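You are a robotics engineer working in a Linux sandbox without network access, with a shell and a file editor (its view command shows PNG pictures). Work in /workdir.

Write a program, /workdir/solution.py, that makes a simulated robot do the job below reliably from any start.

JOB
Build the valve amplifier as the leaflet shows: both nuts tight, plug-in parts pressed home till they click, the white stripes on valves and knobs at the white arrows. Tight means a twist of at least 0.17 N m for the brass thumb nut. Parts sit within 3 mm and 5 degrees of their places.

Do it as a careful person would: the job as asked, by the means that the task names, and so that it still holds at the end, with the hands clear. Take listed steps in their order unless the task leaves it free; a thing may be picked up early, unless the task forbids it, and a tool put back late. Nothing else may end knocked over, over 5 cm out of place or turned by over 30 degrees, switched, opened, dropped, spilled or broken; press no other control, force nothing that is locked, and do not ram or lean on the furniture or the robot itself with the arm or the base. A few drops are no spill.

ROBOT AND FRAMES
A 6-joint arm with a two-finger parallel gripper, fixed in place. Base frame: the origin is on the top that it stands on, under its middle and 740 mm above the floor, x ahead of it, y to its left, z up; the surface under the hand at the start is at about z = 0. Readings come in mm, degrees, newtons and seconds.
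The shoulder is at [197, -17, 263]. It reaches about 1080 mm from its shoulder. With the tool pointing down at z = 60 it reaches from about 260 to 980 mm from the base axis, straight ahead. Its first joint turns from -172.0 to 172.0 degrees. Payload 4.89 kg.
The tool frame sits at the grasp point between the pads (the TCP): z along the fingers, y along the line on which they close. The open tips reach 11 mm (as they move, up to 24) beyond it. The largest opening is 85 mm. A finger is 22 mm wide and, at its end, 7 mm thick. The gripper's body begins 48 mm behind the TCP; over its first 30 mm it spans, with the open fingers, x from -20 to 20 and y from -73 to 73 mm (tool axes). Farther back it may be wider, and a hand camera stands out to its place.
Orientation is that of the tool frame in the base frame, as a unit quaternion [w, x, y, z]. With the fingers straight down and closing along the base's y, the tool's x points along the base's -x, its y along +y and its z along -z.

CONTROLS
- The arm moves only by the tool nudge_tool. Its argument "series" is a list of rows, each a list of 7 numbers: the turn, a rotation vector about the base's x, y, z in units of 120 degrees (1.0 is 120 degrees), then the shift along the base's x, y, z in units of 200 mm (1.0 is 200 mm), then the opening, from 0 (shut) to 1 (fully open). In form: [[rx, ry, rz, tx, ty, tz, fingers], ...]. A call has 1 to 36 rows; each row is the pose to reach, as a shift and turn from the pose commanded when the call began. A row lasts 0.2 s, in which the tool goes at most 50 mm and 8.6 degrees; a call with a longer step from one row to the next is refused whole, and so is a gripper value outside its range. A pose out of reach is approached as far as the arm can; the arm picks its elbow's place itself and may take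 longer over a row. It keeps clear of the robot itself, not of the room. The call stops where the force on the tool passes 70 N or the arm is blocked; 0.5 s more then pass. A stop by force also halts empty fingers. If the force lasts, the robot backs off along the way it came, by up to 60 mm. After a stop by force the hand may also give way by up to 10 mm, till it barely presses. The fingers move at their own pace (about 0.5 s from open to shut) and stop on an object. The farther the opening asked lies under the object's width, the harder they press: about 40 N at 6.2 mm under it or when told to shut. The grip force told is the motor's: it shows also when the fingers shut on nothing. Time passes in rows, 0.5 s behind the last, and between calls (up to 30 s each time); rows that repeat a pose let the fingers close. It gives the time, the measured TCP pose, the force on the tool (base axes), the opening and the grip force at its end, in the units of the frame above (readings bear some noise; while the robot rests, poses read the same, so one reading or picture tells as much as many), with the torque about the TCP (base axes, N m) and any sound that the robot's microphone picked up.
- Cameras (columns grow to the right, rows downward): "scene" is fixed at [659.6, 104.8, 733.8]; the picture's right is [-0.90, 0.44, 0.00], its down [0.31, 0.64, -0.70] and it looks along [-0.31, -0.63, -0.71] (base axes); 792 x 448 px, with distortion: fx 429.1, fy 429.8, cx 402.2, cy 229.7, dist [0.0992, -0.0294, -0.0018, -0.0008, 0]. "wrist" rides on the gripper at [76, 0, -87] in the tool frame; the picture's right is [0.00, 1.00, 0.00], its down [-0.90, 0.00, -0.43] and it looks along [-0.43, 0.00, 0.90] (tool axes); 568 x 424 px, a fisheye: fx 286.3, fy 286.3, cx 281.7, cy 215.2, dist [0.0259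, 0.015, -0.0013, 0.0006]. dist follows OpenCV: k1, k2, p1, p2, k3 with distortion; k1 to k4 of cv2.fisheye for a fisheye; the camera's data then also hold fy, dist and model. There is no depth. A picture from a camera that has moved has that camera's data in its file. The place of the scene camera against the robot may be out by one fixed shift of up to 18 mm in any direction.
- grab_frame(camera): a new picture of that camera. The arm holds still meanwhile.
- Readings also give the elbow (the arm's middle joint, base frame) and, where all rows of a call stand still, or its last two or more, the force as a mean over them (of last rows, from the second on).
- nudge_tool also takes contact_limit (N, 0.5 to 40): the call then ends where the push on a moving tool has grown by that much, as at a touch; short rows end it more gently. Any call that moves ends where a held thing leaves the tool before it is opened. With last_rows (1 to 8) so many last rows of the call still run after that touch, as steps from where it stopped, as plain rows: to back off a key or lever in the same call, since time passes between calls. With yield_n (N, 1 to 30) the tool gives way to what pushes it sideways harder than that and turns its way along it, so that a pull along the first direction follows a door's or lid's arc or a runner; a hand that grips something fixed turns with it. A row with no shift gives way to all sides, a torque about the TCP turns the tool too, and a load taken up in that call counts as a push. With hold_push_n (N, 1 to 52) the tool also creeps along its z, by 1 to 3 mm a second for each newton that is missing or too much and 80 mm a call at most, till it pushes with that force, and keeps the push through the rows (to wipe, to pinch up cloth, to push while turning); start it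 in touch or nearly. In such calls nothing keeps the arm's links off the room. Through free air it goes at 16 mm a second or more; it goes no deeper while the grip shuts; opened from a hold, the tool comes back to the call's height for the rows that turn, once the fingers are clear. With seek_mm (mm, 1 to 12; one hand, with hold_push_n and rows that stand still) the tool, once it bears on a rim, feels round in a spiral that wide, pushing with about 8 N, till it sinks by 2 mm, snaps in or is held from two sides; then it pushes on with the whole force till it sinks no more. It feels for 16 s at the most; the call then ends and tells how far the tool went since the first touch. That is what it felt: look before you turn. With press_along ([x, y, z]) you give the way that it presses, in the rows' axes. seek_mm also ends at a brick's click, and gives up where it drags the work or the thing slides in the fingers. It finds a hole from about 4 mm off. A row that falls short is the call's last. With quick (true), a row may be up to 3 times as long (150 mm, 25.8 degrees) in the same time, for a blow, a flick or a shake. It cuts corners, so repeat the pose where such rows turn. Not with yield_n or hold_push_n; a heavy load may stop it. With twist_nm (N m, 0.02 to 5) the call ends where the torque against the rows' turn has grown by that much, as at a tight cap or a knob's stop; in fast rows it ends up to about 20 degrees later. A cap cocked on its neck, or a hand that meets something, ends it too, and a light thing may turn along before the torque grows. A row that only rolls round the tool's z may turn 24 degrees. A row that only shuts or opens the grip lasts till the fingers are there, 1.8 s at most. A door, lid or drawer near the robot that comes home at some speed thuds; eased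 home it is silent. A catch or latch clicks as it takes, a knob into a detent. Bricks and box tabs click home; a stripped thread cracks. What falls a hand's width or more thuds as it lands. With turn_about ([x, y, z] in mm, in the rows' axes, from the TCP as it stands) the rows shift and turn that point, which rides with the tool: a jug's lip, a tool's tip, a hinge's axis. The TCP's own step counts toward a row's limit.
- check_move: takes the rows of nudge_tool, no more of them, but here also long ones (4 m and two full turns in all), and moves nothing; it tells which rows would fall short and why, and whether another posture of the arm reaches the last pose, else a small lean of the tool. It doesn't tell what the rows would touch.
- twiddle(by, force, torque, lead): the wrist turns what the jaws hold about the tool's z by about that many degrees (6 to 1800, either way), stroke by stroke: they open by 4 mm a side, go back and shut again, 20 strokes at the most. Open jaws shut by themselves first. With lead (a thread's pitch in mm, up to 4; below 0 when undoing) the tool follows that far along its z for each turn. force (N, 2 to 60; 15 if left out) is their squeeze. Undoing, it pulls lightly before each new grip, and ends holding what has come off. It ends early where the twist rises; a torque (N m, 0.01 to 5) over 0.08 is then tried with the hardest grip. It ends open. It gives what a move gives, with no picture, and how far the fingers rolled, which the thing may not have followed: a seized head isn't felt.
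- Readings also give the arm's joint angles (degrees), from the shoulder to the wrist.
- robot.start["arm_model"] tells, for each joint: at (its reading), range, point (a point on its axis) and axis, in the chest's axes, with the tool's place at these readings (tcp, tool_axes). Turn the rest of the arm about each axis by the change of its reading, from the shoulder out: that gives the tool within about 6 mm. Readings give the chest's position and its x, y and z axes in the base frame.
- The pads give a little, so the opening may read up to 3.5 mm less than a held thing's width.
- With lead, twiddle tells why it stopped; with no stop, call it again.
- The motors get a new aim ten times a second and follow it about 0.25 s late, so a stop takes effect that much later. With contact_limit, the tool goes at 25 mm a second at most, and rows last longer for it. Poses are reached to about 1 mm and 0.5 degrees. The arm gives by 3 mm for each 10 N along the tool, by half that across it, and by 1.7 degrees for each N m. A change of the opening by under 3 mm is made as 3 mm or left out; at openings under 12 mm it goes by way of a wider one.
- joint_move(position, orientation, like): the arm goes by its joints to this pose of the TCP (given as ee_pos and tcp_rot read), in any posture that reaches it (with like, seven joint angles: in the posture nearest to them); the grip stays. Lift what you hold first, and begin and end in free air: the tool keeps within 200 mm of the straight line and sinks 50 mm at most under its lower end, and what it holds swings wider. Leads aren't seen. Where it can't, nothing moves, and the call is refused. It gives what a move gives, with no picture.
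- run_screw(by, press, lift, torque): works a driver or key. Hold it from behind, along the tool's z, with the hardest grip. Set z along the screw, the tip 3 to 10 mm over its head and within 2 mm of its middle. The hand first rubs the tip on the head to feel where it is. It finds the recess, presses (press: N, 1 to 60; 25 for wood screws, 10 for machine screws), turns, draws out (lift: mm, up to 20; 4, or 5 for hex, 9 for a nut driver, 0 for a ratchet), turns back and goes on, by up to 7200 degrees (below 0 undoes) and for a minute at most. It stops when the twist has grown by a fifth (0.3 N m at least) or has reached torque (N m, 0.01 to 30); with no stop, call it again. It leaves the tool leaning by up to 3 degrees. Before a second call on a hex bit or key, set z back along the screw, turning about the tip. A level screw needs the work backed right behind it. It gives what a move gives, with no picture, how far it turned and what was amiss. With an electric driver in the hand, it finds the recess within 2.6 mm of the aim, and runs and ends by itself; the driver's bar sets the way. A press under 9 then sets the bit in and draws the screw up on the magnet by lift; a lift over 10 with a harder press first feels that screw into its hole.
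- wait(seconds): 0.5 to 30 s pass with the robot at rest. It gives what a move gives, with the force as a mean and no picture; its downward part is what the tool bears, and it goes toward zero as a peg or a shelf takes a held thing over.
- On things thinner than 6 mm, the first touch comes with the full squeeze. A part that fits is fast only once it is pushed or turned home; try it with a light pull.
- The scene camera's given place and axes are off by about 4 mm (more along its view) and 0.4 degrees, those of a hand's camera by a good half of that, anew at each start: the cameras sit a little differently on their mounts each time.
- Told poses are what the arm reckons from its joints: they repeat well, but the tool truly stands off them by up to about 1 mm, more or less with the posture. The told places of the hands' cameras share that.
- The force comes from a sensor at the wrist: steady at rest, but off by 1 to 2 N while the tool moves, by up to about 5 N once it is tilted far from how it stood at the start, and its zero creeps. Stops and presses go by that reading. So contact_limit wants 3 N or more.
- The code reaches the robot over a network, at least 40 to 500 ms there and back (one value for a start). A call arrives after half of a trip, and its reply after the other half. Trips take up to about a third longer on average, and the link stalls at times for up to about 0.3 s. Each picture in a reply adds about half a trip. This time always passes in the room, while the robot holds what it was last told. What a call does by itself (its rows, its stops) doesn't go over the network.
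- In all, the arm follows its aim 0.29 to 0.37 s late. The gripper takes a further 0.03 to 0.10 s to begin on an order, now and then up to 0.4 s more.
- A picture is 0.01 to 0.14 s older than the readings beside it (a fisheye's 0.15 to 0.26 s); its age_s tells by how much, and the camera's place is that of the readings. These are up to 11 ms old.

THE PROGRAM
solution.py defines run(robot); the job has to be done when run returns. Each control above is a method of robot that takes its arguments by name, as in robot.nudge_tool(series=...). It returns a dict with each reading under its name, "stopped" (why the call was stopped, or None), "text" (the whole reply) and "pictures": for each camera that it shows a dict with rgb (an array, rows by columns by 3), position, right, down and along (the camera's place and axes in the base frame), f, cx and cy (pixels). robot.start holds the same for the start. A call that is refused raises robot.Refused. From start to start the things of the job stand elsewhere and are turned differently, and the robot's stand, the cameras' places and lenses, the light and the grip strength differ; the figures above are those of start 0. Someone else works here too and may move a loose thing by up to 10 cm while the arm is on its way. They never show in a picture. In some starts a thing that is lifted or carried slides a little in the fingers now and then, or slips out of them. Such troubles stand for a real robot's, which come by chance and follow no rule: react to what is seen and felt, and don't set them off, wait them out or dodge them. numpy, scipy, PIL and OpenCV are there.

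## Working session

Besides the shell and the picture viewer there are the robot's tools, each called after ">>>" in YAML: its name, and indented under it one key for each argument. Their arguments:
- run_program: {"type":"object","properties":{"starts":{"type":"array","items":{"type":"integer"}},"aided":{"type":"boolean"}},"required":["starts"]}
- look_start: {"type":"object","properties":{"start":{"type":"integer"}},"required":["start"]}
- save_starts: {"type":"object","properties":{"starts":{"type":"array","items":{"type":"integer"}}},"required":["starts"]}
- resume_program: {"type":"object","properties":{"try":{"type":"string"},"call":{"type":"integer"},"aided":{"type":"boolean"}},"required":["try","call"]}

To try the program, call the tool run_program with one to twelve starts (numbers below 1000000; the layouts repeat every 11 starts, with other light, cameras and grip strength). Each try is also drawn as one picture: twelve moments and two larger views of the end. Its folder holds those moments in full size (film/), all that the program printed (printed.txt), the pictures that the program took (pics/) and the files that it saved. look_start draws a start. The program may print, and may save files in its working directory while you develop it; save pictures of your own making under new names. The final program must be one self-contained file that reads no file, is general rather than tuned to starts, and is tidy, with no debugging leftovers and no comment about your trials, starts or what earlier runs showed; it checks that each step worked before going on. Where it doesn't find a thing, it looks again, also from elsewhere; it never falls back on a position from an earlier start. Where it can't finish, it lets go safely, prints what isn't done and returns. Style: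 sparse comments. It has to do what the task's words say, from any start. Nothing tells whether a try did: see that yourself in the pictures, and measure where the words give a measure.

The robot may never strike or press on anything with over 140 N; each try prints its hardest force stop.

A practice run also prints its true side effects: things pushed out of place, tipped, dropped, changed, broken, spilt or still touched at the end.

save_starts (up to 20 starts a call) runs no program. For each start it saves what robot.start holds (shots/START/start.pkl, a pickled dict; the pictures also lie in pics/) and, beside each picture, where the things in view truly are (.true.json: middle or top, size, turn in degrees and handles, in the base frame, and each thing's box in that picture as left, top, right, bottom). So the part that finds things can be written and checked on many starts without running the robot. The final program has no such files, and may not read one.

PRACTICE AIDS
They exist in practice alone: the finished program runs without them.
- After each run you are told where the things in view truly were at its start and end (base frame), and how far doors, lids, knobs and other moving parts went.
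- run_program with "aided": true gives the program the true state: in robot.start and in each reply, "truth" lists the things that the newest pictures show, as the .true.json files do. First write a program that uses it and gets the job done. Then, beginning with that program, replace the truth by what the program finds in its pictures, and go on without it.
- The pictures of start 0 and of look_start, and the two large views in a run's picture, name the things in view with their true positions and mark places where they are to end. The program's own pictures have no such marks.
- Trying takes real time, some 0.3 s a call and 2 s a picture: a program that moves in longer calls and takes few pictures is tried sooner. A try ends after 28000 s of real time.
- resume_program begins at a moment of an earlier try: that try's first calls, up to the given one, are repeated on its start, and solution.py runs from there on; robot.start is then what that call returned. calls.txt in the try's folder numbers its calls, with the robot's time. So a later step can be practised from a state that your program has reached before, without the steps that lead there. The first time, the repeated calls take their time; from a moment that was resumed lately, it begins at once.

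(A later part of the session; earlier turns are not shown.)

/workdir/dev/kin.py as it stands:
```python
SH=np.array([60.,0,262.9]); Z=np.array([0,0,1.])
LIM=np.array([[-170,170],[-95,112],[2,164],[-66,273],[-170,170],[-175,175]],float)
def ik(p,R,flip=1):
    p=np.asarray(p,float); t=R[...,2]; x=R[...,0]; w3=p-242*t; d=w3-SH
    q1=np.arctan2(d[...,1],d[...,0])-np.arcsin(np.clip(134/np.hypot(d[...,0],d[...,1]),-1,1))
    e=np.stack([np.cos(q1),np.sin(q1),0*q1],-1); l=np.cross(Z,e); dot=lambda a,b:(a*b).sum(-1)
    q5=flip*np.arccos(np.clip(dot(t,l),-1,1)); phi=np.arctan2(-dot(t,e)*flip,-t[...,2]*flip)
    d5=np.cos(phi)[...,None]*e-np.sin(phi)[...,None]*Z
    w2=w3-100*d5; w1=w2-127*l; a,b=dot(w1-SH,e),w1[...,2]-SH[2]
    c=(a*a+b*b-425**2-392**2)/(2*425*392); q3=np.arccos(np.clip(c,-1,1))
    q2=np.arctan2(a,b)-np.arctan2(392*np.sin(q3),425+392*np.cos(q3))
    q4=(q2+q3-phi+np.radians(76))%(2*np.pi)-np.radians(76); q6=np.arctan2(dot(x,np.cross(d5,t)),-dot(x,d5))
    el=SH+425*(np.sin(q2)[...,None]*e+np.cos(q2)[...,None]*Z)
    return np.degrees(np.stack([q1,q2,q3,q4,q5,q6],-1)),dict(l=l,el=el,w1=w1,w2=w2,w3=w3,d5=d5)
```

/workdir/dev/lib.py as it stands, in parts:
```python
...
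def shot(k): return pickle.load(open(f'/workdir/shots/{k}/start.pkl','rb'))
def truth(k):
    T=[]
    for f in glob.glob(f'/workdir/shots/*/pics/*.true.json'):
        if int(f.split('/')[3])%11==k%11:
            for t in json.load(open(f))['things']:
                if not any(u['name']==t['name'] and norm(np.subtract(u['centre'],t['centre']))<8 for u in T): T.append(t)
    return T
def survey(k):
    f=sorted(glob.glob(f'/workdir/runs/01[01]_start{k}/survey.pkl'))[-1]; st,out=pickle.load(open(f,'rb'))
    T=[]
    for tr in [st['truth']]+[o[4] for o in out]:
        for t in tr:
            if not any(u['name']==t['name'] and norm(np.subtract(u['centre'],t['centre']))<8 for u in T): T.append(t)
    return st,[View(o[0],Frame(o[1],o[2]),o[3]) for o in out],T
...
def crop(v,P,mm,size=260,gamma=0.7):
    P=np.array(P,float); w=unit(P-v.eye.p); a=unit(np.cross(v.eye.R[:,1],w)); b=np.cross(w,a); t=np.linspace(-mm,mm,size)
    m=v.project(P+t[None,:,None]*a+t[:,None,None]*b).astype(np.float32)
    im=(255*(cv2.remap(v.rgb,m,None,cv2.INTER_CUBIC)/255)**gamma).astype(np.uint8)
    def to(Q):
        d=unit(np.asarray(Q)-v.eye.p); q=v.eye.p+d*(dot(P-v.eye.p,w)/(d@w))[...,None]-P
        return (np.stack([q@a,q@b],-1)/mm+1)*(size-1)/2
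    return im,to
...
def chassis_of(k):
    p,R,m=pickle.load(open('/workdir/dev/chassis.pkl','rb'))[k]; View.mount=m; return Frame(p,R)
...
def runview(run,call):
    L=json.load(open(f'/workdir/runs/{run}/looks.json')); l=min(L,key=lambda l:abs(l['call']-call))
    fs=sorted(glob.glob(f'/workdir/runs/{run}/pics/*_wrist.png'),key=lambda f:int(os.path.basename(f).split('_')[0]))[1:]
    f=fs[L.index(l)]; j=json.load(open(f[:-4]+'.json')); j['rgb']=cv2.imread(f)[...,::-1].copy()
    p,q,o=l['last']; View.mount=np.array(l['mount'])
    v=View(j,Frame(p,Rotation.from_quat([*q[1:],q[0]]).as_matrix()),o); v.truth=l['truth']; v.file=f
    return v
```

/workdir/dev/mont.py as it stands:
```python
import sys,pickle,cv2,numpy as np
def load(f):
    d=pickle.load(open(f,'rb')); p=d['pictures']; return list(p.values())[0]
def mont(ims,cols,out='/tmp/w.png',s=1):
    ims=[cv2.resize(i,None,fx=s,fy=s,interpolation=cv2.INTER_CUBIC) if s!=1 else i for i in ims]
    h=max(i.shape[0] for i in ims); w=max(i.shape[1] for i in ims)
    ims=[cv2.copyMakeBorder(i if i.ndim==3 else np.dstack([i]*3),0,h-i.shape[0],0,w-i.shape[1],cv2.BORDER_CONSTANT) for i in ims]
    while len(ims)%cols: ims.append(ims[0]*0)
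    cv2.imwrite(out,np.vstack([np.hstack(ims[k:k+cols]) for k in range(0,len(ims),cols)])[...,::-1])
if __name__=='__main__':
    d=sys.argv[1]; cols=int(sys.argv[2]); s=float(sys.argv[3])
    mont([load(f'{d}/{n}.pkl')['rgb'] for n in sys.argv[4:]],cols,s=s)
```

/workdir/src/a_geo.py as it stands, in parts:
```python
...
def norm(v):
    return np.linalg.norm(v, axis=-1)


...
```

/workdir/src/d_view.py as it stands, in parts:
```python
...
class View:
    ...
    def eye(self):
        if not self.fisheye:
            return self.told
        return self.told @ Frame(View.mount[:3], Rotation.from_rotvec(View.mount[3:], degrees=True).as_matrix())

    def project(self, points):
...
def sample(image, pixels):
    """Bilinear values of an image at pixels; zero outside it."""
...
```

```bash
cd /workdir; cat src/m_job.py; cat dev/z_dev.py dev/lib.py dev/lg.sh
```

```text
# ---------------------------------------------------------------- the job

SLIDE, TUMBLE = np.array([5, 5, 0.01, 0.01, 0.01, 0.01]), np.array([5, 5, 3, 5, 5, 5])
PROBES = [np.zeros(3), *1.3 * heading(np.arange(0, 360, 60.0)), *2.6 * heading(np.arange(30, 390, 40.0))]
NUT_TORQUE, NUT_LEAD = 0.23, 1.0


class Builder:
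    def __init__(self, robot):
        self.robot, self.arm, self.bench = robot, Arm(robot), None
        self.held, self.grasp, self.chassis_in_doubt = None, None, False

    # ------------------------------------------------------------ looking

    def obstacles(self):
        return self.bench.obstacles() + [below(TALLEST)]

    def survey(self, chassis, count, obstacles, earlier=()):
        poses, views = survey_poses(chassis, count, obstacles, earlier), []
        self.arm.asked = 85
        while poses:
            nearest = np.argmin([norm((joints(pose) - joints(self.arm.pose)) * [2, 1, 1, 1, 1, 1]) for pose in poses])
            with suppress(Setback):
                self.arm.travel(poses.pop(nearest), obstacles)
            views.append(self.arm.look())
        return views

    def look_at(self, target, slant, distance, earlier=(), without=None):
        self.arm.asked = 85
        for _ in range(3):
            pose = viewpoint(self.arm, self.bench.obstacles(without), target, slant, distance, earlier)
            with suppress(Setback):
                self.arm.travel(pose, self.obstacles())
                break
            log('look failed', pose.p, self.arm.stopped)  #dbg
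            self.arm.failed.append(pose)
        return self.arm.look()

    def sight(self, view, without=None):
        sight = Sight(view, self.bench)
        sight.claim([part for part in self.bench.parts + self.bench.fitted if part is not without])
        return sight

    def get_bearings(self):
        """Finds the chassis, the things round it and the parts."""
        arm, views = self.arm, [View(self.robot.start['pictures']['scene'])]
        arm.line(Frame([*arm.pose.p[:2], max(345, arm.pose.p[2])], arm.pose.R))
        guess = spot_chassis(views + [arm.look()])
        for attempt in range(3):
            guess = guess or Frame(arm.pose.p * [1, 1, 0])
            views = self.survey(guess, 14, [below(275), Walls([(*SHOULDER[:2], 260), (*guess.p[:2], 500)])], views[:0] if not attempt else views)
            chassis = find_chassis(views, guess, calibrate=True)
            if chassis and norm(chassis.p - guess.p) < 120:
                break
            guess = chassis or spot_chassis(views)
        if chassis is None:
            raise Setback('no chassis in sight')
        self.bench = Bench(chassis, views)
        self.take_stock(views, BY_PLAINNESS)
        self.measure_chassis(views)

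    def take_stock(self, views, kinds, toppled=False):
        bench = self.bench
        for extra in (0, 7, 7):
            views = views + self.survey(bench.chassis, extra, bench.obstacles() + [below(200)], views) if extra else views
            take_stock(bench, [Sight(view, bench) for view in views], kinds, toppled or bool(extra))
            log('stock', len(bench.parts), *[show(part) for part in bench.parts])  #dbg
            if not any(map(bench.lacks, kinds)):
                break

    def measure_chassis(self, overview=()):
        bench, views = self.bench, []
        for slant, distance in ((18, 165), (18, 165), (18, 165), (18, 165), (40, 190), (40, 190))[:6 if overview else 3]:
            views.append(self.look_at(bench.chassis.world([0, -5, 70]), slant, distance, views))
        chassis, share = fit_chassis(bench.chassis, [*views, *overview], (4, 2, 1.5), bool(overview), bench.covers())
        log('chassis', chassis.p, bearing(chassis.R[:, 0]), share, View.mount)  #dbg
        if (share or 0) < PLAIN_RIMS:
            chassis = find_chassis(self.survey(bench.chassis, 8, bench.obstacles() + [below(220)]), bench.chassis, fitted=bench.fitted)
            if chassis is None:
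                raise Setback('the chassis is not where it was')
        bench.move_chassis(chassis)
        self.chassis_in_doubt = share is None or share < PLAIN_RIMS

    def hunt(self, kind, near=None):
        """Looks for a missing part round the place where it was, or all over the table."""
        bench, views = self.bench, []
        if near is None:
            self.take_stock(self.survey(bench.chassis, 12, bench.obstacles() + [below(200)]), [kind], True)
            return
        for _ in range(3):
            views.append(self.look_at(near * [1, 1, 0], 28, 310, views))
        take_stock(bench, [Sight(view, bench) for view in views], [kind], True, near, 210)
        log('hunt', kind.name, near, *[show(part) for part in bench.parts if part.kind is kind])  #dbg

    def study(self, part):
        """The part as it shows from close by, or None where it isn't there."""
        kind, sights, views, seen = part.kind, [], [], part
        for _ in range(5):
            slant = 46 if kind.domed and kind.stripe and part.upright else 27
            views.append(self.look_at(seen.middle, slant, 190, views, without=part))
            sight = self.sight(views[-1], part)
            guess = refine([seen], self.bench, sights + [sight], 2.5, not part.upright)[0]
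            if rating(guess, [sight]) < LIKELY:
                log('study misses', show(guess), rating(guess, [sight]))  #dbg
                if len(views) - len(sights) > 1:
                    return None
                continue
            sights.append(sight)
            good = [sight.view for sight in sights]
            seen, _ = trace(tell_apart(guess, sights), good, SLIDE if part.upright else TUMBLE, (3, 1.5))
            if kind.stripe and part.upright:
                seen.stripe = find_stripe(seen, good)
            log('study', show(seen), rating(guess, [sight]), _, None if seen.stripe is None else bearing(seen.stripe))  #dbg
            if len(sights) >= (3 if not part.upright else 1 if not kind.stripe else 2 if seen.stripe is not None else 5):
                break
        return seen

    def locate(self, kind):
        bench = self.bench
        for _ in range(6):
            loose = [part for part in bench.parts if part.kind is kind]
            if not loose:
                self.hunt(kind)
                if not any(part.kind is kind for part in bench.parts):
                    break
                continue
            part = min(loose, key=lambda part: norm(part.middle - self.arm.pose.p) + 500 * (not part.upright))
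            seen = self.study(part)
            bench.parts.remove(part)
            if seen is None:
                self.hunt(kind, part.middle)
                continue
            bench.parts.append(seen)
            if seen.kind is kind:
                return seen
        raise Setback(f'no {kind.name} in sight')

    # ------------------------------------------------------------ handling

    def plan(self, part, seat, staged):
        """A grasp that the arm can reach, the place to bring the part to, and whether that is its seat."""
        arm, bench = self.arm, self.bench
        for _ in range(14):
            ready = part.upright and (part.stripe is not None or not part.kind.stripe)
            straight = plan_direct(arm, bench, part, seat) if ready else (np.inf, None, None)
            aside = plan_staging(arm, bench, part) if straight[0] > 5 + 10 * staged else (np.inf, None, None)
            direct = straight[0] < aside[0] + 4
            cost, grasp, place = straight if direct else aside
            if grasp is None:
                break
            log('plan', direct, cost, grasp.rows, grasp.gap, place.p, joints(part.frame @ grasp.tools), joints(place @ grasp.tools))  #dbg
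            if arm.reaches(approach(part.frame @ grasp.tools, grasp, bench.skyline(part.middle)), self.obstacles()):
                return grasp, place, direct
            arm.failed += [part.frame @ grasp.tools] * 2
        raise Setback(f'no way to take the {part.kind.name}')

    def pick(self, part, grasp):
        arm, kind, bench = self.arm, part.kind, self.bench
        over, near, tool = approach(part.frame @ grasp.tools, grasp, bench.skyline(part.middle))
        arm.asked = grasp.opening
        arm.travel(over, self.obstacles())
        self.grasp = grasp
        arm.line(near, 25)
        arm.arrive(near)
        view = arm.look()
        seen, _ = trace(part, [view], SLIDE / 2, (3, 1.5))
        log('near', show(seen), seen.foot - part.foot, rating(seen, [self.sight(view, part)]), _)  #dbg
        if rating(seen, [self.sight(view, part)]) < LIKELY - 0.8:
            raise Setback(f'the {kind.name} has been moved')
        if part.upright:
            part.foot = seen.foot
        _, near, tool = approach(part.frame @ grasp.tools, grasp, 0)
        arm.settle(near)
        if arm.feel(tool, 6, 5) > 2.5:
            arm.failed.append(tool)
            raise Setback('the fingers met something')
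        arm.settle(tool)
        arm.grip(kind.width - 3 if kind is RING else 0)
        log('grip', arm.opening, arm.force, arm.pose.p - tool.p)  #dbg
        if not self.grips(kind):
            arm.failed.append(tool)
            raise Setback(f'the grip on the {kind.name} is wrong')
        held = part.moved(arm.pose.inverse())
        held = held.moved(Frame([0, 0, 0], swing(held.axis, unit(held.axis * [1, 0, 1]))))
        held.foot[1] = 0
        bench.parts.remove(part)
        self.held, arm.load = held, load_balls(held)
        arm.line(arm.pose.shifted(20 * Z), 6, rest=0)
        self.check_hold()
        arm.line(lifted(arm.pose, bench.skyline(part.middle), arm.load), 25)
        self.check_hold()

    def grips(self, kind):
        return abs(self.arm.opening - kind.width) < (1.8 if kind is RING else 3.2)

    def check_hold(self):
        if not self.grips(self.held.kind):
            raise Setback(f'the {self.held.kind.name} slipped out')

    def tool_for(self, place):
        """The tool pose that puts the held part at that frame."""
        wanted = place @ self.grasp.tools
        R = swing(wanted.R @ self.held.axis, place.axis) @ wanted.R
        if self.held.stripe is not None and place.axis[2] > 0.99 and place.p[2] > 30:
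            R = turn(Z, bearing(place.R[:, 0]) - bearing(R @ self.held.stripe)) @ R
        return Frame(place.p - R @ self.held.foot, R)

    def carry(self, place, gap):
        self.arm.travel(lifted(self.tool_for(place).shifted(gap * Z), self.bench.skyline(place.p), self.arm.load), self.obstacles())
        self.check_hold()

    def lower(self, place, gap):
        """Brings the held part down to that gap above a place, and sees how it sits in the fingers."""
        arm, tool = self.arm, self.tool_for(place).shifted(gap * Z)
        arm.line(tool, 20)
        self.check_hold()
        arm.arrive(tool)
        view = arm.look()
        before = self.held  #dbg
        self.held = trace_held(self.held, view)
        log('hold', show(before.moved(view.tool)), 'change', view.tool.R @ (self.held.foot - before.foot))  #dbg
        return view

    def let_go(self):
        arm, grasp = self.arm, self.grasp
        arm.relax()
        self.held = arm.load = self.grasp = None
        arm.grip(grasp.opening)
        over, near, _ = approach(arm.pose, grasp, self.bench.skyline(arm.pose.p))
        arm.line(near, 12, rest=0)
        arm.line(over, 25)

    def set_down(self, place):
        self.carry(place, 18)
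        self.lower(place, 18)
        self.arm.feel(self.tool_for(place).shifted(-7 * Z), 3.5, 2)
        log('set down', (self.arm.pose.p - self.tool_for(place).p)[2], self.arm.force)  #dbg
        self.check_hold()
        self.bench.parts.append(Part(self.held.kind, place.p, place.axis))
        self.let_go()

    def sighted_chassis(self, view):
        """The chassis by what is known and by this view, which is believed where they differ plainly."""
        bench = self.bench
        seen, share = fit_chassis(bench.chassis, [view], (4, 2, 1.5), covers=bench.covers() + self.held.moved(view.tool).solids())
        off = norm(seen.world(SOCKETS) - bench.chassis.world(SOCKETS)).mean()
        log('local', view.tool.R.T @ (seen.p - bench.chassis.p), off, share)  #dbg
        if share is not None and share < PLAIN_RIMS - 0.1:
            self.chassis_in_doubt = True
            raise Setback('the chassis has been moved')
        if off > 1.2:
            self.chassis_in_doubt = True
            return seen
        return Frame((seen.p + bench.chassis.p) / 2, turn(Z, bearing(seen.R[:, 0] + bench.chassis.R[:, 0])))

    def insert(self, seat):
        arm, kind, spot = self.arm, self.held.kind, self.bench.chassis.inverse() @ seat
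        gap = kind.mouth + 12
        self.carry(seat, gap)
        seat = self.sighted_chassis(arm.look()) @ spot
        seat = self.sighted_chassis(self.lower(seat, gap)) @ spot
        goal, arm.heard = self.tool_for(seat), ''

        def left():
            log('  at', goal.R.T @ (arm.pose.p - goal.p), arm.force, arm.heard, 'STOP' * bool(arm.stopped))  #dbg
            self.check_hold()
            return arm.pose.p[2] - goal.p[2]

        for probe in PROBES:
            above = goal.shifted(probe + (kind.mouth + 4) * Z)
            arm.line(above, 6)
            arm.settle(above)
            arm.feel(goal.shifted(probe - 2 * Z), 4, 3)
            if kind is NUT:
                self.tighten(left())
                break
            if left() > 1.5:
                arm.feel(goal.shifted(probe - 4 * Z), 10, 2)
            if left() < 0.62 * kind.mouth:
                break
            self.chassis_in_doubt = True
            arm.relax()
            arm.line(arm.pose.shifted(3 * Z), rest=0)
        else:
            raise Setback(f'the {kind.name} does not go in')
        for force in (30, 38) if kind.clicks else (18,) * (kind is not NUT):
            if 'snap' not in arm.heard if kind.clicks else left() > 2:
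                arm.relax()
                arm.feel(arm.pose.shifted(-(left() + 2 + 0.5 * force) * Z), force, 1.5)
        if 'snap' not in arm.heard if kind.clicks else kind is not NUT and left() > 3.5:
            raise Setback(f'the {kind.name} does not go home')
        log('IN', kind.name, arm.pose.p[2] - goal.p[2], arm.heard)  #dbg
        self.bench.fitted.append(Part(kind, self.bench.chassis.world(spot.p)))
        self.let_go()

    def tighten(self, left):
        arm, rolled = self.arm, 0
        if abs(left - NUT.mouth) > 4:
            raise Setback('the thumb nut does not meet its stud')
        while rolled < 3000:
            reading = arm.order('twiddle', by=1800, lead=NUT_LEAD, torque=NUT_TORQUE, force=15)
            rolled += max(reading['fingers rolled'], 150)
            log('twiddle', rolled, arm.pose.p, arm.opening, arm.stopped, '|', arm.text.split('fingers rolled')[-1].replace('\n', '; '))  #dbg
            if arm.stopped:
                break
        arm.grip(0)  #dbg
        for _ in range(2):  #dbg
            before = arm.pose  #dbg
            reading = arm.order('nudge_tool', series=[[0, 0, -0.6 * k / 120, 0, 0, 0, 0] for k in (*range(1, 12), 11, 11)], twist_nm=0.19)  #dbg
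            log('twist', rotvec(arm.pose.R @ before.R.T), reading['ft_torque'], arm.opening, arm.stopped)  #dbg
            if arm.stopped: break  #dbg

    def recover(self):
        """Gets the hand empty and clear after a setback."""
        arm, held = self.arm, self.held
        if held and self.grips(held.kind):
            with suppress(Setback):
                arm.relax()
                arm.line(lifted(arm.pose, self.bench.skyline(arm.pose.p), arm.load), 12)
                self.check_hold()
                place = plan_aside(arm, self.bench, None, self.grasp)[1]
                if place:
                    self.set_down(place)
        held, where = self.held, arm.pose.p
        if self.grasp:
            self.let_go()
        if held:
            self.hunt(held.kind, where)

    def fit(self, kind, spot):
        bench, staged, count = self.bench, 0, len(self.bench.fitted)
        for _ in range(9):
            try:
                if self.chassis_in_doubt:
                    self.measure_chassis()
                part = self.locate(kind)
                grasp, place, direct = self.plan(part, bench.chassis @ Frame(spot, turn(Z, -90.0)), staged)
                self.pick(part, grasp)
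                (self.insert if direct else self.set_down)(place)
                staged += 1
            except Setback as setback:
                log('SETBACK', setback, '|', self.arm.stopped, self.arm.pose.p)  #dbg
                with suppress(Setback):
                    self.recover()
            if len(bench.fitted) > count:
                view = self.arm.look()  #dbg
                seen, share = trace(bench.fitted[-1], [view], np.array([0.3, 0.3, 3, 0.1, 0.1, 0.1]), (4, 2))  #dbg
                stripe = find_stripe(bench.fitted[-1], [view]) if kind.stripe else None  #dbg
                log('after', show(seen), seen.foot - bench.fitted[-1].foot, share, None if stripe is None else wrap(bearing(stripe) - bearing(-bench.chassis.R[:, 1])), 'want y', bearing(bench.chassis.R[:, 0]) - 90)  #dbg
                return
        raise Setback(f'the {kind.name} could not be fitted')

    def build(self):
        self.get_bearings()
        for kind in STEPS:
            for spot in kind.seats:
                self.fit(kind, spot)

    def stand_clear(self):
        arm = self.arm
        with suppress(Setback):
            if self.grasp:
                self.let_go()
            arm.asked = 85
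            if self.bench:
                arm.travel(viewpoint(arm, self.bench.obstacles(), self.bench.chassis.world([0, 0, 70]), 25, 330), self.obstacles())

    def undone(self):
        fitted = [part.kind for part in self.bench.fitted] if self.bench else []
        return [kind.name for kind in STEPS for _ in kind.seats[fitted.count(kind):]]


def run(robot):
    builder = Builder(robot)
    try:
        builder.build()
    except Setback as setback:
        print(f'Stopped: {setback}. Not fitted: {", ".join(builder.undone())}.')
    builder.stand_clear()


import json, traceback, time, pickle
np.set_printoptions(suppress=True, precision=2, linewidth=200)
DEV = dict(clock=0, truth=None, n=0, looks=[], calls=0)
def log(*a):
    print(f"{DEV['clock']:.0f}s #{DEV['calls']}", *[f'{x:.2f}' if isinstance(x, (float, np.floating)) else x for x in a], flush=True)
def show(p):
    s = f"<{p.kind.name[:5]} {p.middle.round(1)} s{p.score:.1f}" + ('' if p.upright else f' ax{p.axis.round(2)}')
    T = [t for t in DEV['truth'] or [] if p.kind.name.split()[0][:5] in t['name'] and (p.kind is not TRANSFORMER or 'transf' in t['name'])]
    if T:
        t = min(T, key=lambda t: norm(p.middle - t['centre'])); d = t['centre'] - p.middle
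        if norm(d) < 25: s += f" T{d.round(1)}" + (f" y{t['yaw'] - 90:.0f}" if p.kind.stripe else '') + (f" t{t['tilt']}" if t['tilt'] else '')
    return s + '>'
class Spy:
    def __init__(s, r): s.r = r; s.start = r.start; s.Refused = r.Refused
    def __getattr__(s, n):
        def f(**k):
            d = getattr(s.r, n)(**k); DEV['calls'] += 1
            DEV['clock'] = d.get('clock', DEV['clock'])
            if n == 'grab_frame':
                DEV['truth'] = d.get('truth')
                DEV['looks'].append(dict(call=DEV['calls'], p=d.get('ee_pos'), q=d.get('tcp_rot'), o=d.get('opening'), truth=d.get('truth'), mount=View.mount.tolist(), last=DEV.get('last')))
            elif 'ee_pos' in d: DEV['last'] = (d['ee_pos'], d['tcp_rot'], d['opening'])
            if n == 'check_move' and 'would fall short' in d['text']: log('check:', d['text'][:200])
            if d.get('heard') and d['heard'] != 'snap': log('HEARD', d['heard'])
            return d
        return f
_run = run
def run(robot):
    DEV['truth'] = robot.start.get('truth')
    try: _run(Spy(robot))
    except Exception: traceback.print_exc(file=__import__('sys').stdout)
    json.dump(DEV['looks'], open('looks.json', 'w'), default=lambda x: np.asarray(x).tolist())
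    log('END cpu', time.process_time())
    print('\n' * 40)
import pickle,glob,json,sys,time,os
for f in sorted(glob.glob('/workdir/src/[a-y]_*.py')): exec(compile(open(f).read(),f,'exec'))
np.set_printoptions(suppress=True,linewidth=200,precision=2)
sys.path.insert(0,'/workdir/dev')
from mont import mont
def shot(k): return pickle.load(open(f'/workdir/shots/{k}/start.pkl','rb'))
def truth(k):
    T=[]
    for f in glob.glob(f'/workdir/shots/*/pics/*.true.json'):
        if int(f.split('/')[3])%11==k%11:
            for t in json.load(open(f))['things']:
                if not any(u['name']==t['name'] and norm(np.subtract(u['centre'],t['centre']))<8 for u in T): T.append(t)
    return T
def survey(k):
    f=sorted(glob.glob(f'/workdir/runs/01[01]_start{k}/survey.pkl'))[-1]; st,out=pickle.load(open(f,'rb'))
    T=[]
    for tr in [st['truth']]+[o[4] for o in out]:
        for t in tr:
            if not any(u['name']==t['name'] and norm(np.subtract(u['centre'],t['centre']))<8 for u in T): T.append(t)
    return st,[View(o[0],Frame(o[1],o[2]),o[3]) for o in out],T
def oldview(run,n):
    d=pickle.load(open(f'/workdir/runs/{run}/{n}.pkl','rb'))
    return View(d['pictures']['wrist'],Frame(*d['ee']) if 'ee' in d else None,d.get('opening',85))
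def crop(v,P,mm,size=260,gamma=0.7):
    P=np.array(P,float); w=unit(P-v.eye.p); a=unit(np.cross(v.eye.R[:,1],w)); b=np.cross(w,a); t=np.linspace(-mm,mm,size)
    m=v.project(P+t[None,:,None]*a+t[:,None,None]*b).astype(np.float32)
    im=(255*(cv2.remap(v.rgb,m,None,cv2.INTER_CUBIC)/255)**gamma).astype(np.uint8)
    def to(Q):
        d=unit(np.asarray(Q)-v.eye.p); q=v.eye.p+d*(dot(P-v.eye.p,w)/(d@w))[...,None]-P
        return (np.stack([q@a,q@b],-1)/mm+1)*(size-1)/2
    return im,to
KN={'ring t':TRANSFORMER,'clamp ':PLATE,'brass ':NUT,'fuse c':FUSE,'blue c':CAPACITOR,'rectif':RECTIFIER,'power ':POWER,'driver':DRIVER,'red da':RING,'black ':KNOB}
def chassis_of(k):
    p,R,m=pickle.load(open('/workdir/dev/chassis.pkl','rb'))[k]; View.mount=m; return Frame(p,R)
def unpack(t):
    rgb,p,R,K,dist,tp,tR,op=t
    return View(dict(rgb=rgb,position=p,right=R[:,0],down=R[:,1],along=R[:,2],f=K[0,0],fy=K[1,1],cx=K[0,2],cy=K[1,2],dist=dist,model='fisheye'),Frame(tp,tR),op)
def draw(v,p,mm=None,size=300,dots=True):
    k=p.kind; im,to=crop(v,p.middle,mm or np.hypot(k.length/2,k.radius)+4,size); fr,e,_=facing(k,p.foot[None],p.axis[None],v.eye.p); pts,_,sh=[c[0] for c in k.outline(e,48)]
    if dots:
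        for q in to(fr[0].world(pts[sh&~k.hidden(pts,e[0])])): cv2.circle(im,np.int32(q*8).tolist(),6,(255,0,255),-1,cv2.LINE_AA,3)
    return im
def runview(run,call):
    L=json.load(open(f'/workdir/runs/{run}/looks.json')); l=min(L,key=lambda l:abs(l['call']-call))
    fs=sorted(glob.glob(f'/workdir/runs/{run}/pics/*_wrist.png'),key=lambda f:int(os.path.basename(f).split('_')[0]))[1:]
    f=fs[L.index(l)]; j=json.load(open(f[:-4]+'.json')); j['rgb']=cv2.imread(f)[...,::-1].copy()
    p,q,o=l['last']; View.mount=np.array(l['mount'])
    v=View(j,Frame(p,Rotation.from_quat([*q[1:],q[0]]).as_matrix()),o); v.truth=l['truth']; v.file=f
    return v
#!/bin/sh
grep -v '^$' /workdir/runs/$1/printed.txt | uniq | cut -c1-${2:-170} | sed 's/stopped in row [0-9]*: //'
```

```bash
cd /workdir; for r in runs/01[2-5]*; do echo == $r; grep -n -B2 -A3 'slipped' $r/printed.txt | cut -c1-220; done; ls runs/015_start3; sed -n 1,5p runs/015_start3/calls.txt
```

```text
== runs/012_start0
== runs/012_start1
== runs/013_start0
29-181s #97 near <clamp [ 140.2 -522.     5.5] s6.7 T[-0.2 -0.   0.5]> [0.03 0.41 0.  ] 5.81 0.53
30-190s #103 grip 20.30 [ 0.8 -0.3  2.4] [-0.64  0.1   0.28]
31:194s #105 SETBACK the clamp plate slipped out clock: 193.8
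32-ee_pos: [139.6, -521.8, 128.4]
33-tcp_rot: [0.001, 0.706, 0.708, 0.0]
34-contact_force: [-0.1, 0.2, -0.6]
--
71-296s #172 near <thumb [ 428.8 -783.7    7. ] s5.7 T[ 0.2 -0.3 -0. ]> [-0.43  0.54  0.  ] 4.80 0.63
72-305s #178 grip 25.00 [ 0.  -0.2  0.3] [-0.27  0.04  0.1 ]
73:308s #180 SETBACK the thumb nut slipped out clock: 308.2
74-ee_pos: [428.6, -783.4, 145.4]
75-tcp_rot: [-0.001, 0.608, 0.794, 0.0]
76-contact_force: [-0.3, -0.3, -0.1]
== runs/014_start0
== runs/015_start10
6-108s #49 near <ring  [ 393.6 -699.5   14. ] s5.6 T[ 0.4 -0.5  0. ]> [-0.48  0.13 -0.  ] 4.68 0.66
7-117s #55 grip 55.90 [ 1.4 -0.2  0.1] [-0.35 -0.01 -0.56]
8:121s #57 SETBACK the ring transformer slipped out | stopped in row 4: the held thing left the tool; the commanded pose is now the measured one [ 393.4 -699.2  125.8]
9-142s #67 hunt ring transformer [ 393.4 -699.2  125.8] <ring  [ 183.8 -694.1   14. ] s5.1 T[ 0.2 -0.9  0. ]> <ring  [ 394.1 -697.7   14. ] s5.2 T[-0.1 -0.3  0. ]>
10-145s #69 study <ring  [ 394.6 -698.1   14. ] s5.5 T[-0.6  0.1  0. ]> 5.25 0.67 None
11-145s #69 plan True 0.12 [105.   0.   0.   0.   6.   0.] 13 [ 183.81 -578.76   58.  ] [-74.36  55.42  71.7  127.12  90.     0.64] [-91.01  31.66 108.07 139.73  90.   -34.73]
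--
90-546s #245 near <thumb [ 185.4 -800.7    7. ] s5.2 T[-0.4 -0.3  0. ]> [-0.33 -0.37  0.  ] 4.37 0.77
91-556s #251 grip 23.30 [-2.  -0.3  0.6] [-0.34 -0.28  0.1 ]
92:557s #252 SETBACK the thumb nut slipped out | stopped in row 4: the held thing left the tool; the commanded pose is now the measured one [ 185.  -801.    47.3]
93-577s #262 hunt thumb nut [ 185.  -801.    47.3] <thumb [ 185.  -806.7    7. ] s4.4 T[-0.  -0.3  0. ]>
94-580s #264 study <thumb [ 185.1 -807.     7. ] s4.3 T[-0.1  0.   0. ]> 4.27 0.88 None
95-580s #264 plan True 0.02 [90.  0.  0.  0.  4.  0.] 13 [ 393.37 -565.15   97.  ] [-90.63  60.49  60.6  121.08  90.    -0.63] [-71.25  34.14  95.06 129.2   90.     0.04]
== runs/015_start13
== runs/015_start3
87-516s #247 near <thumb [ 264.8 -592.6    7. ] s4.7 T[ 0.2 -0.4 -0. ]> [-0.22 -0.18  0.  ] 4.88 0.68
88-524s #253 grip 24.80 [-0.3  0.4  0.1] [-0.13  0.91  0.3 ]
89:527s #255 SETBACK the thumb nut slipped out | stopped in row 5: the held thing left the tool; the commanded pose is now the measured one [ 264.9 -591.7  151. ]
90-546s #265 hunt thumb nut [ 264.9 -591.7  151. ] <thumb [ 265.  -590.9    7. ] s4.7 T[-0.  -1.1  0. ]>
91-548s #267 study misses <thumb [ 265.4 -591.3    7. ] s2.3 T[-0.4 -0.7  0. ]> 2.20
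92-553s #269 study <thumb [ 264.9 -591.5    7. ] s5.8 T[ 0.1 -0.5  0. ]> 5.86 0.86 None
--
94-557s #273 near <thumb [ 265.3 -590.9    7. ] s5.8 T[-0.3 -1.1 -0. ]> [0.39 0.64 0.  ] 4.72 0.68
95-565s #279 grip 23.20 [ 0.2  0.2 -0.2] [0.19 0.25 0.5 ]
96:568s #281 SETBACK the thumb nut slipped out | stopped in row 5: the held thing left the tool; the commanded pose is now the measured one [ 265.3 -590.8  145.7]
97-587s #291 hunt thumb nut [ 265.3 -590.8  145.7] <thumb [ 289.7 -641.4    7.1] s4.7 ax[-0.06 -0.   -1.  ] T[ 0.3 -0.6 -0.1] t180>
98-589s #293 study misses <thumb [ 289.9 -641.6    8.3] s1.8 ax[-0.04  0.15 -0.99] T[ 0.1 -0.4 -1.3] t180> 1.71
99-594s #295 study <thumb [ 289.8 -642.2    6.8] s5.4 ax[ 0.03  0.   -1.  ] T[0.2 0.2 0.2] t180> 5.25 0.76 None
== runs/015_start8
calls.txt
film
film.png
looks.json
pics
printed.txt
solution.py
1 1.1 s nudge_tool
2 1.2 s grab_frame
3 3.6 s nudge_tool
4 3.7 s grab_frame
5 6.3 s nudge_tool
```

```bash
cd /workdir; cat /tmp/p.py; ls /tmp/parts*.pkl; dev/lg.sh 015_start13 200 | tail -22; python3 - <<'E'
exec(open('dev/lib.py').read())
for k in range(11):
    for t in truth(k):
        if t.get('tilt'): print(k,t['name'],np.round(t['centre'],1),t['tilt'],t['yaw'],t.get('size'))
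E
```

```text
exec(open('/workdir/dev/lib.py').read())
class R: pass
for k in map(int,sys.argv[1:]):
    st,V,T=survey(k); F=chassis_of(k); B=Bench(F,V); r=R(); r.start=st; arm=Arm(r)
    B.parts=[Part([q for q in STEPS if q.name==n][0],f,a) for n,f,a in pickle.load(open(f'/tmp/parts{k}.pkl','rb'))]
    print('L',k); rng=np.random.default_rng(k)
    for kind in STEPS:
        for spot in kind.seats:
            P=[p for p in B.parts if p.kind is kind]
            if not P: continue
            p=P[0]; t0=time.time()
            if kind.stripe and p.upright: p.stripe=heading(rng.uniform(0,360))
            vp=viewpoint(arm,B.obstacles(p),p.middle,46 if kind.domed else 27,190); t1=time.time()
            seat=B.chassis@Frame(spot,turn(Z,-90.0)); a=plan_direct(arm,B,p,seat) if p.upright else (np.inf,None); s=f'{kind.name[:6]} {p.middle.round()} d={a[0]:.1f}'+(f' p{a[1].pitch}' if a[1] else '')
            if a[0]>7:
                b=plan_staging(arm,B,p); s+=f' STAGE {b[0]:.1f}'+(f' {b[1].rows} g{b[1].gap} tilt{between((p.frame@b[1].tools).axis,-Z):.0f} {clearance((p.frame@b[1].tools)[None],b[1].opening,B.obstacles(p)).ravel().round()}' if b[1] else '')
            if a[0]>7: print('  ',s,f'{time.time()-t1:.1f}s')
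            B.parts.remove(p); B.fitted.append(Part(kind,seat.p))
/tmp/parts0.pkl
/tmp/parts1.pkl
/tmp/parts10.pkl
/tmp/parts2.pkl
/tmp/parts3.pkl
/tmp/parts4.pkl
/tmp/parts5.pkl
/tmp/parts6.pkl
/tmp/parts7.pkl
/tmp/parts8.pkl
/tmp/parts9.pkl
757s #271 study <fuse  [ 30.6 247.5   9.1] s4.7 ax[ 1.   -0.04 -0.01]> 4.51 0.47 None
760s #273 study <fuse  [ 30.9 246.    8.5] s3.9 ax[ 1.    0.03 -0.07]> 2.76 0.38 None
770s #276 study <fuse  [ 31.7 243.1   7.1] s4.2 ax[0.97 0.23 0.05]> 4.57 0.49 None
770s #276 SETBACK no way to take the fuse carrier | None [129.5 272.2 158.7]
772s #278 study <fuse  [ 30.9 242.6   6.9] s4.3 ax[ 0.94  0.31 -0.11]> 4.08 0.71 None
781s #281 study <fuse  [ 31.8 242.7   7.6] s3.9 ax[ 0.94  0.34 -0.09]> 3.21 0.52 None
784s #283 study <fuse  [ 31.6 243.1   7.5] s4.1 ax[ 0.96  0.28 -0.07]> 3.70 0.49 None
784s #283 SETBACK no way to take the fuse carrier | None [ 31.4 311.3 175.1]
786s #285 study <fuse  [ 31.1 245.5   8.1] s4.4 ax[ 1.   -0.04 -0.08]> 4.26 0.47 None
789s #287 study <fuse  [ 30.5 244.5   7.4] s3.8 ax[ 0.99 -0.14  0.01]> 2.96 0.35 None
798s #290 study <fuse  [ 31.7 242.8   6.8] s4.0 ax[ 0.96  0.28 -0.03]> 4.34 0.43 None
798s #290 SETBACK no way to take the fuse carrier | None [128.8 271.8 156.7]
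800s #292 study <fuse  [ 29.7 242.6   6. ] s4.3 ax[ 0.96  0.25 -0.13]> 4.23 0.71 None
810s #295 study <fuse  [ 31.7 243.    7.8] s3.9 ax[ 0.95  0.3  -0.11]> 3.04 0.52 None
813s #297 study <fuse  [ 31.7 243.4   7.3] s3.9 ax[ 0.98  0.2  -0.03]> 3.84 0.47 None
813s #297 SETBACK no way to take the fuse carrier | None [ 32.1 312.  175.7]
815s #299 study <fuse  [ 31.2 244.7   7.3] s4.8 ax[ 1.   -0.01 -0.05]> 4.68 0.53 None
818s #301 study <fuse  [ 31.1 246.7   8.8] s3.9 ax[ 1.   -0.01 -0.04]> 2.60 0.39 None
827s #304 study <fuse  [ 31.9 243.    7.1] s4.1 ax[0.97 0.23 0.06]> 4.50 0.46 None
827s #304 SETBACK no way to take the fuse carrier | None [129.9 272.5 158.5]
Stopped: the fuse carrier could not be fitted. Not fitted: fuse carrier, capacitor, capacitor, rectifier, power valve, power valve, driver valve, driver valve, damper ring, damper ring, knob, knob.
832s #305 END cpu 48.18
2 driver valve [337. 395.  10.] 90 179.0 [21.0, 21.0, 57.0]
3 power valve [   1. -274.   15.] 91 -174.0 [32.0, 32.0, 92.0]
3 power valve [ 126. -266.   35.] 92 175.0 [32.0, 32.0, 92.0]
6 driver valve [ 279. -324.   10.] 90 92.0 [21.0, 21.0, 57.0]
8 power valve [  71. -258.   15.] 92 95.0 [32.0, 32.0, 92.0]
9 driver valve [ 393. -250.   10.] 90 -93.0 [21.0, 21.0, 57.0]
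10 power valve [ 217. -396.   37.] 44 42.0 [32.0, 32.0, 92.0]
```

```bash
cd /workdir; python3 - <<'E'
exec(open('dev/lib.py').read())
ims=[]
for c in (271,273,276,278,281,283):
    v=runview('015_start13',c); ims.append(crop(v,[31.5,243,7.5],25,300)[0]); print(v.eye.p)
v=runview('015_start13',276); ims.append(cv2.resize(v.rgb,(400,300))[:,50:350]);v=runview('015_start13',278); ims.append(cv2.resize(v.rgb,(400,300))[:,50:350])
mont(ims,4)
E
```

```text
[ 31.36 408.41 233.46]
[-85.26 362.51 236.24]
[230.78 299.96 196.72]
[231.77 298.23 194.23]
[-84.97 358.87 234.45]
[ 31.16 407.22 233.76]
```

View /tmp/w.png

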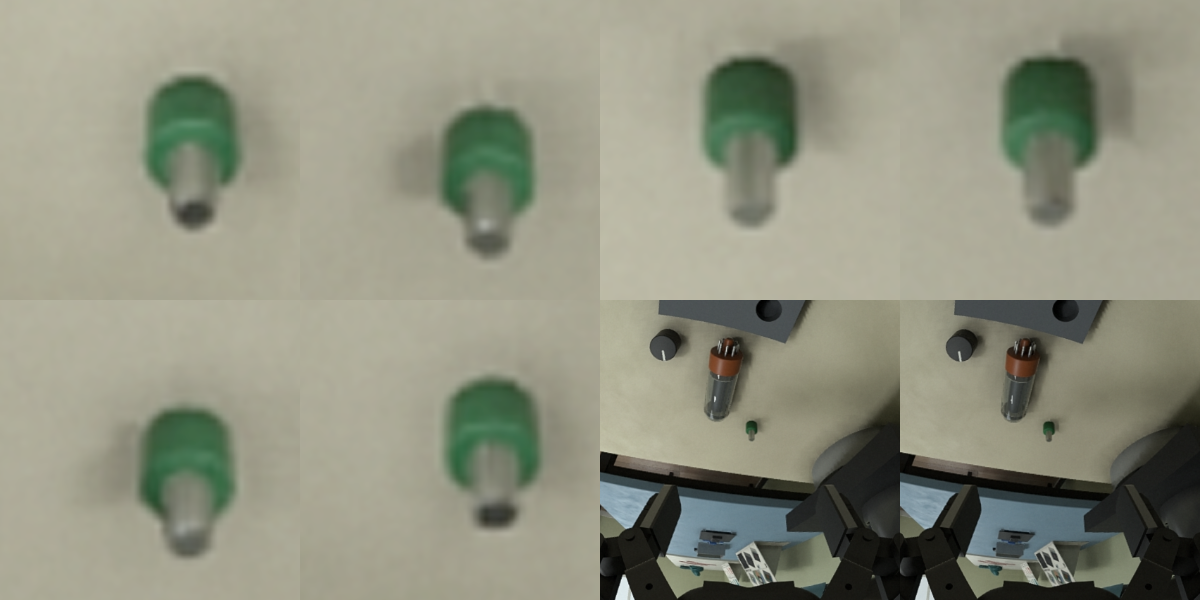

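```bash
cd /workdir; cat dev/orc.py dev/orc3.py; tail -45 runs/007_start0/solution.py | head -45; grep 'check:' runs/015_start8/printed.txt | sort | uniq | head -3 | cut -c1-400; grep -h 'plan False' runs/015_start8/printed.txt | head -3
```

```text
import re,pickle,collections
exec(open('geo.py').read()+open('base.py').read()+open('kin.py').read())
np.set_printoptions(suppress=True,linewidth=200,precision=1)
O=pickle.load(open('../runs/007_start0/oracle.pkl','rb'))
B=[];OK=[]
for flip,A,p,R,g,t in O:
    m=re.search(r'\(row (\d): (.*?); short by ([\d.]+) mm and ([\d.]+) deg',t)
    if not m: OK.append((flip,A,p,R,g)); continue
    if m[1]=='3' and float(m[4])<1: B.append((flip,m[2],p+unit(A-p)*float(m[3]),R,g,A))
if __name__=='__main__':
    print(collections.Counter((o[0],re.sub(r'[-\d.]+','#',o[5])) for o in O))
    print(collections.Counter((b[0],b[1]) for b in B))
    import matplotlib
from orc2 import *
from scipy.optimize import least_squares
def prep(p,R,g,flip): return p,R,g,ik(p,R,flip)[1]
def clear(x,D,detail=False):
    p,R,g,k=D; L=lambda a,b,n:np.stack([a+(b-a)*t for t in np.linspace(0,1,n)])
    T=lambda *v:np.stack([p+(R@np.array(x,float)) for x in v]); y=R[...,1]*g[:,None]
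    M=dict(fore=(L(k['el'],k['w1'],14),x[0]),w1=(L(k['w1']-x[1]*k['l'],k['w2'],5),x[2]),w2=(L(k['w2']-x[3]*k['d5'],k['w3'],4),x[4]),
      w3=(T((0,0,-242-x[5]),(0,0,-242),(0,0,-200),(0,0,-165)),x[6]),body=(T((0,0,-130),(0,0,-100)),x[7]),
      cam=(T((x[8],x[9],x[10]),(x[8],-x[9],x[10])),x[11]),link=(np.stack([T((0,0,-55))[0]+s*(R[...,1]*25+y*35) for s in (-1,1)]),x[12]),tip=(np.stack([T((0,0,z))[0]+s*(R[...,1]*5+y*42) for s in (-1,1) for z in (5,-20)]),x[13]))
    out={}
    for n,(P,r) in M.items():
        out[n,'plate']=box(P,np.array([-130,x[14],70]),np.array([x[15],130,x[16]])).min(0)-r
        out[n,'post']=seg(P,np.array([x[17],x[18],100.]),np.array([x[17],x[18],1000.])).min(0)-r-x[19]
        if n!='fore':
            out[n,'base']=seg(P,np.array([60,0,0.]),np.array([60,0,280.])).min(0)-r-x[20]
            out[n,'sh']=seg(P,SH+0*k['l'],SH+x[21]*k['l']).min(0)-r-x[22]
            out[n,'up']=seg(P,SH+138*k['l'],k['el']+138*k['l']).min(0)-r-x[23]
    if detail: return out
    return np.min(list(out.values()),0)
x0=np.array([42,20,45,40,45,40,45,42,76,15,-95,22,15,10,-220,135,100,-95,-180,30,75,160,70,58.])
Db=prep(bp,bR,bg,bf); Df=prep(fp,fR,fg,ff)
f=lambda x:np.r_[clear(x,Db),np.minimum(clear(x,Df),0)*0.5,(x-x0)*0.3]
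x=least_squares(f,x0,loss='soft_l1',f_scale=2,diff_step=1e-3).x
print(x); c=clear(x,Db); print(np.percentile(c,[1,5,10,30,50,70,90,95,99]))
d=clear(x,Db,True); K=list(d); w=np.array([d[k] for k in K]).argmin(0)
for i,k in enumerate(K):
    if (w==i).sum(): print(k,(w==i).sum(),np.percentile(c[w==i],[10,50,90]))
    p=np.asarray(p,float); t=R[...,2]; x=R[...,0]; w3=p-242*t; d=w3-SH
    q1=np.arctan2(d[...,1],d[...,0])-np.arcsin(np.clip(134/np.hypot(d[...,0],d[...,1]),-1,1))
    e=np.stack([np.cos(q1),np.sin(q1),0*q1],-1); l=np.cross(Z,e); dot=lambda a,b:(a*b).sum(-1)
    q5=flip*np.arccos(np.clip(dot(t,l),-1,1)); phi=np.arctan2(-dot(t,e)*flip,-t[...,2]*flip)
    d5=np.cos(phi)[...,None]*e-np.sin(phi)[...,None]*Z
    w2=w3-100*d5; w1=w2-127*l; a,b=dot(w1-SH,e),w1[...,2]-SH[2]
    c=(a*a+b*b-425**2-392**2)/(2*425*392); q3=np.arccos(np.clip(c,-1,1))
    q2=np.arctan2(a,b)-np.arctan2(392*np.sin(q3),425+392*np.cos(q3))
    q4=(q2+q3-phi+np.radians(76))%(2*np.pi)-np.radians(76); q6=np.arctan2(dot(x,np.cross(d5,t)),-dot(x,d5))
    el=SH+425*(np.sin(q2)[...,None]*e+np.cos(q2)[...,None]*Z)
    return np.degrees(np.stack([q1,q2,q3,q4,q5,q6],-1)),dict(l=l,el=el,w1=w1,w2=w2,w3=w3,d5=d5)
def chk(a,poses):
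    rows=[[float(x) for x in (*(Rot.from_matrix(R@a.R.T).as_rotvec(degrees=True)/120),*((np.array(q)-a.p)/200),g)] for q,R,g in poses]
    return a.r.check_move(series=rows)['text']
def run(robot):
    a=Arm(robot); rng=np.random.default_rng(0); out=[]
    print(ik(a.p,a.R)[0],a.d['joint angles'])
    for flip,n in ((1,700),(-1,500)):
        p0=np.array([450,-400,280.]); R0=down(q1_of(p0)+(180 if flip>0 else 0))
        if flip>0: fly(a,p0,yaw_of(R0))
        else:
            for p0 in ([450,-400,150.],[380,-300,170]):
                q=ik(p0,R0,-1)[0]; print(q)
                qq=Rot.from_matrix(R0).as_quat()
                try:
                    d=a.take(robot.joint_move(position=list(p0),orientation=[qq[3],*qq[:3]],like=[q[0],q[1],0,*q[2:]])); print(d['text']); break
                except robot.Refused as e: print(e)
            a.snap('flip','scene')
        k=0
        while k<n:
            az=np.radians(rng.uniform(-125,70) if rng.random()<.5 else rng.uniform(-125,-60)); e=np.array([np.cos(az),np.sin(az),0])
            p=np.array([60,0,0])+e*rng.uniform(120,300)+[0,0,rng.choice([15,30,70,130,200])]
            td=rng.uniform(0,2*np.pi); tl=rng.choice([0,0,15,30,45,60])
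            T=Rot.from_rotvec(np.radians(tl)*np.array([np.cos(td),np.sin(td),0]))
            R=T.as_matrix()@down(rng.uniform(0,360))
            A=np.array([60,0,0])+e*500+[0,0,p[2]+rng.choice([0,60,150])]
            mid=Rot.from_matrix(R@a.R.T).as_rotvec()/2; Rm=Rot.from_rotvec(mid).as_matrix()@a.R
            am=(az+np.arctan2(a.p[1],a.p[0]-60))/2; M=np.array([60+520*np.cos(am),520*np.sin(am),(A[2]+a.p[2])/2])
            q=np.array([ik(x,r,flip)[0] for x,r in ((a.p,a.R),(M,Rm),(A,R),((A+p)/2,R))])
            if (q<LIM[:,0]+3).any() or (q>LIM[:,1]-3).any() or abs(np.diff(q[:,5])).max()>120: continue
            g=float(rng.choice([0.5,1]))
            try: t=chk(a,[(M,Rm,g),(A,R,g),(p,R,g)])
            except robot.Refused as e: t=str(e)
            out.append((flip,A,p,R,g,t)); k+=1
    pickle.dump(out,open('oracle.pkl','wb'))
768s #356 check: would fall short: row 20, 21 (row 20: the arm would meet the robot's body; short by 5.0 mm and 0.0 degrees; no clear posture reaches the last pose from here; it does with the tool turned by [3.0, 8.0,
768s #357 check: would fall short: row 20, 21 (row 20: the arm would meet the robot's body; short by 5.0 mm and 0.0 degrees; no clear posture reaches the last pose from here; it does with the tool turned by [3.0, 8.0,
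768s #358 check: would fall short: row 20, 21 (row 20: the arm would meet the robot's body; short by 5.0 mm and 0.0 degrees; no clear posture reaches the last pose from here; it does with the tool turned by [3.0, 8.0,
768s #355 plan False 16.20 [190.   145.     1.     0.    82.26   1.  ] 13 [ 281.91 -737.54   16.  ] [-84.28  27.27 152.99 125.18  84.51  16.02] [-74.51  71.93  43.53  79.54 134.9  -44.25]
768s #356 plan False 28.20 [190.   145.     1.     0.    82.26   1.  ] 13 [ 281.91 -737.54   16.  ] [-84.28  27.27 152.99 125.18  84.51  16.02] [-74.51  71.93  43.53  79.54 134.9  -44.25]
768s #357 plan False 40.20 [190.   145.     1.     0.    82.26   1.  ] 13 [ 281.91 -737.54   16.  ] [-84.28  27.27 152.99 125.18  84.51  16.02] [-74.51  71.93  43.53  79.54 134.9  -44.25]
```

```bash
cd /workdir; python3 - <<'E'
exec(open('dev/lib.py').read())
ims=[]
for k,P in ((8,[218,-46,15]),(8,[71,-258,15]),(3,[267,-37,15]),(3,[60,-270,15])):
    st,V,T=survey(k); chassis_of(k)
    V=sorted(V,key=lambda v:-(sample(v.free,v.project(np.array(P,float)))>0.9)*1000+norm(v.eye.p-P))
    ims.append(crop(V[0],P,170,400)[0])
ims.append(cv2.resize(shot(8)['pictures']['scene']['rgb'],(800,452))[:400,:400]);ims.append(cv2.resize(shot(8)['pictures']['scene']['rgb'],(800,452))[:400,400:])
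mont(ims,3)
E
```

```text
Traceback (most recent call last):
  File "<stdin>", line 5, in <module>
  File "<stdin>", line 5, in <lambda>
TypeError: The numpy boolean negative, the `-` operator, is not supported, use the `~` operator or the logical_not function instead.
```

View /tmp/w.png

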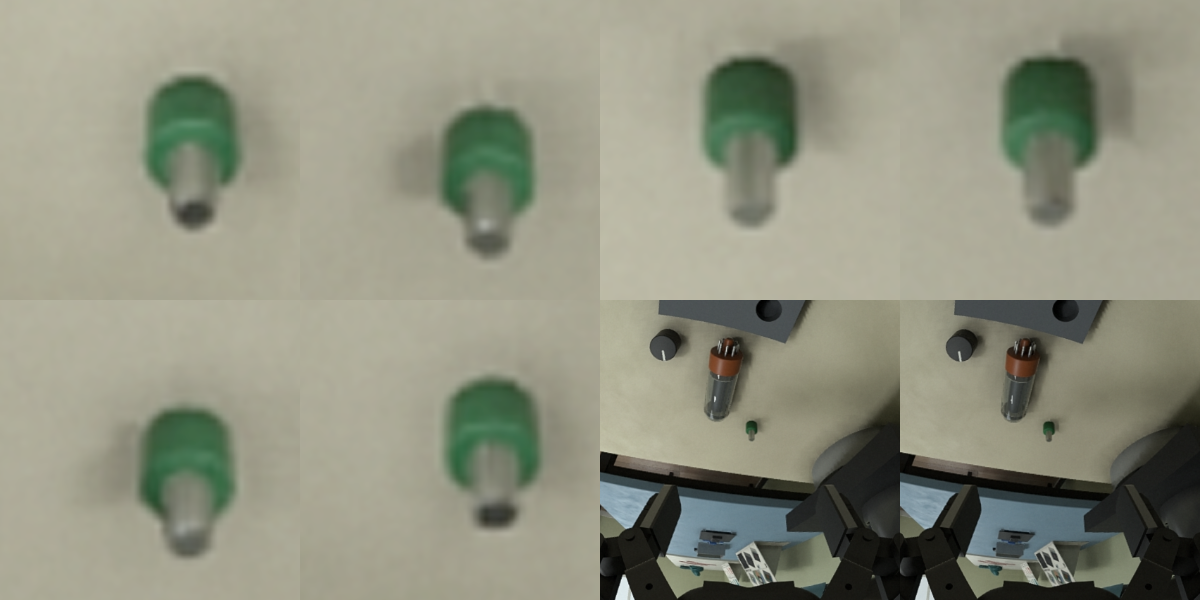

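```bash
cd /workdir; python3 - <<'E'
exec(open('dev/lib.py').read())
ims=[]
for k,P in ((8,[218,-46,15]),(8,[71,-258,15]),(3,[267,-37,15]),(3,[60,-270,15])):
    st,V,T=survey(k); chassis_of(k)
    V=sorted(V,key=lambda v:-1000*float(sample(v.free,v.project(np.array(P,float)))>0.9)+norm(v.eye.p-P))
    ims.append(crop(V[0],P,170,400)[0])
ims.append(cv2.resize(shot(8)['pictures']['scene']['rgb'],(800,452))[:400,:400]);ims.append(cv2.resize(shot(8)['pictures']['scene']['rgb'],(800,452))[:400,400:])
mont(ims,3)
E
```

```text
(no output)
```

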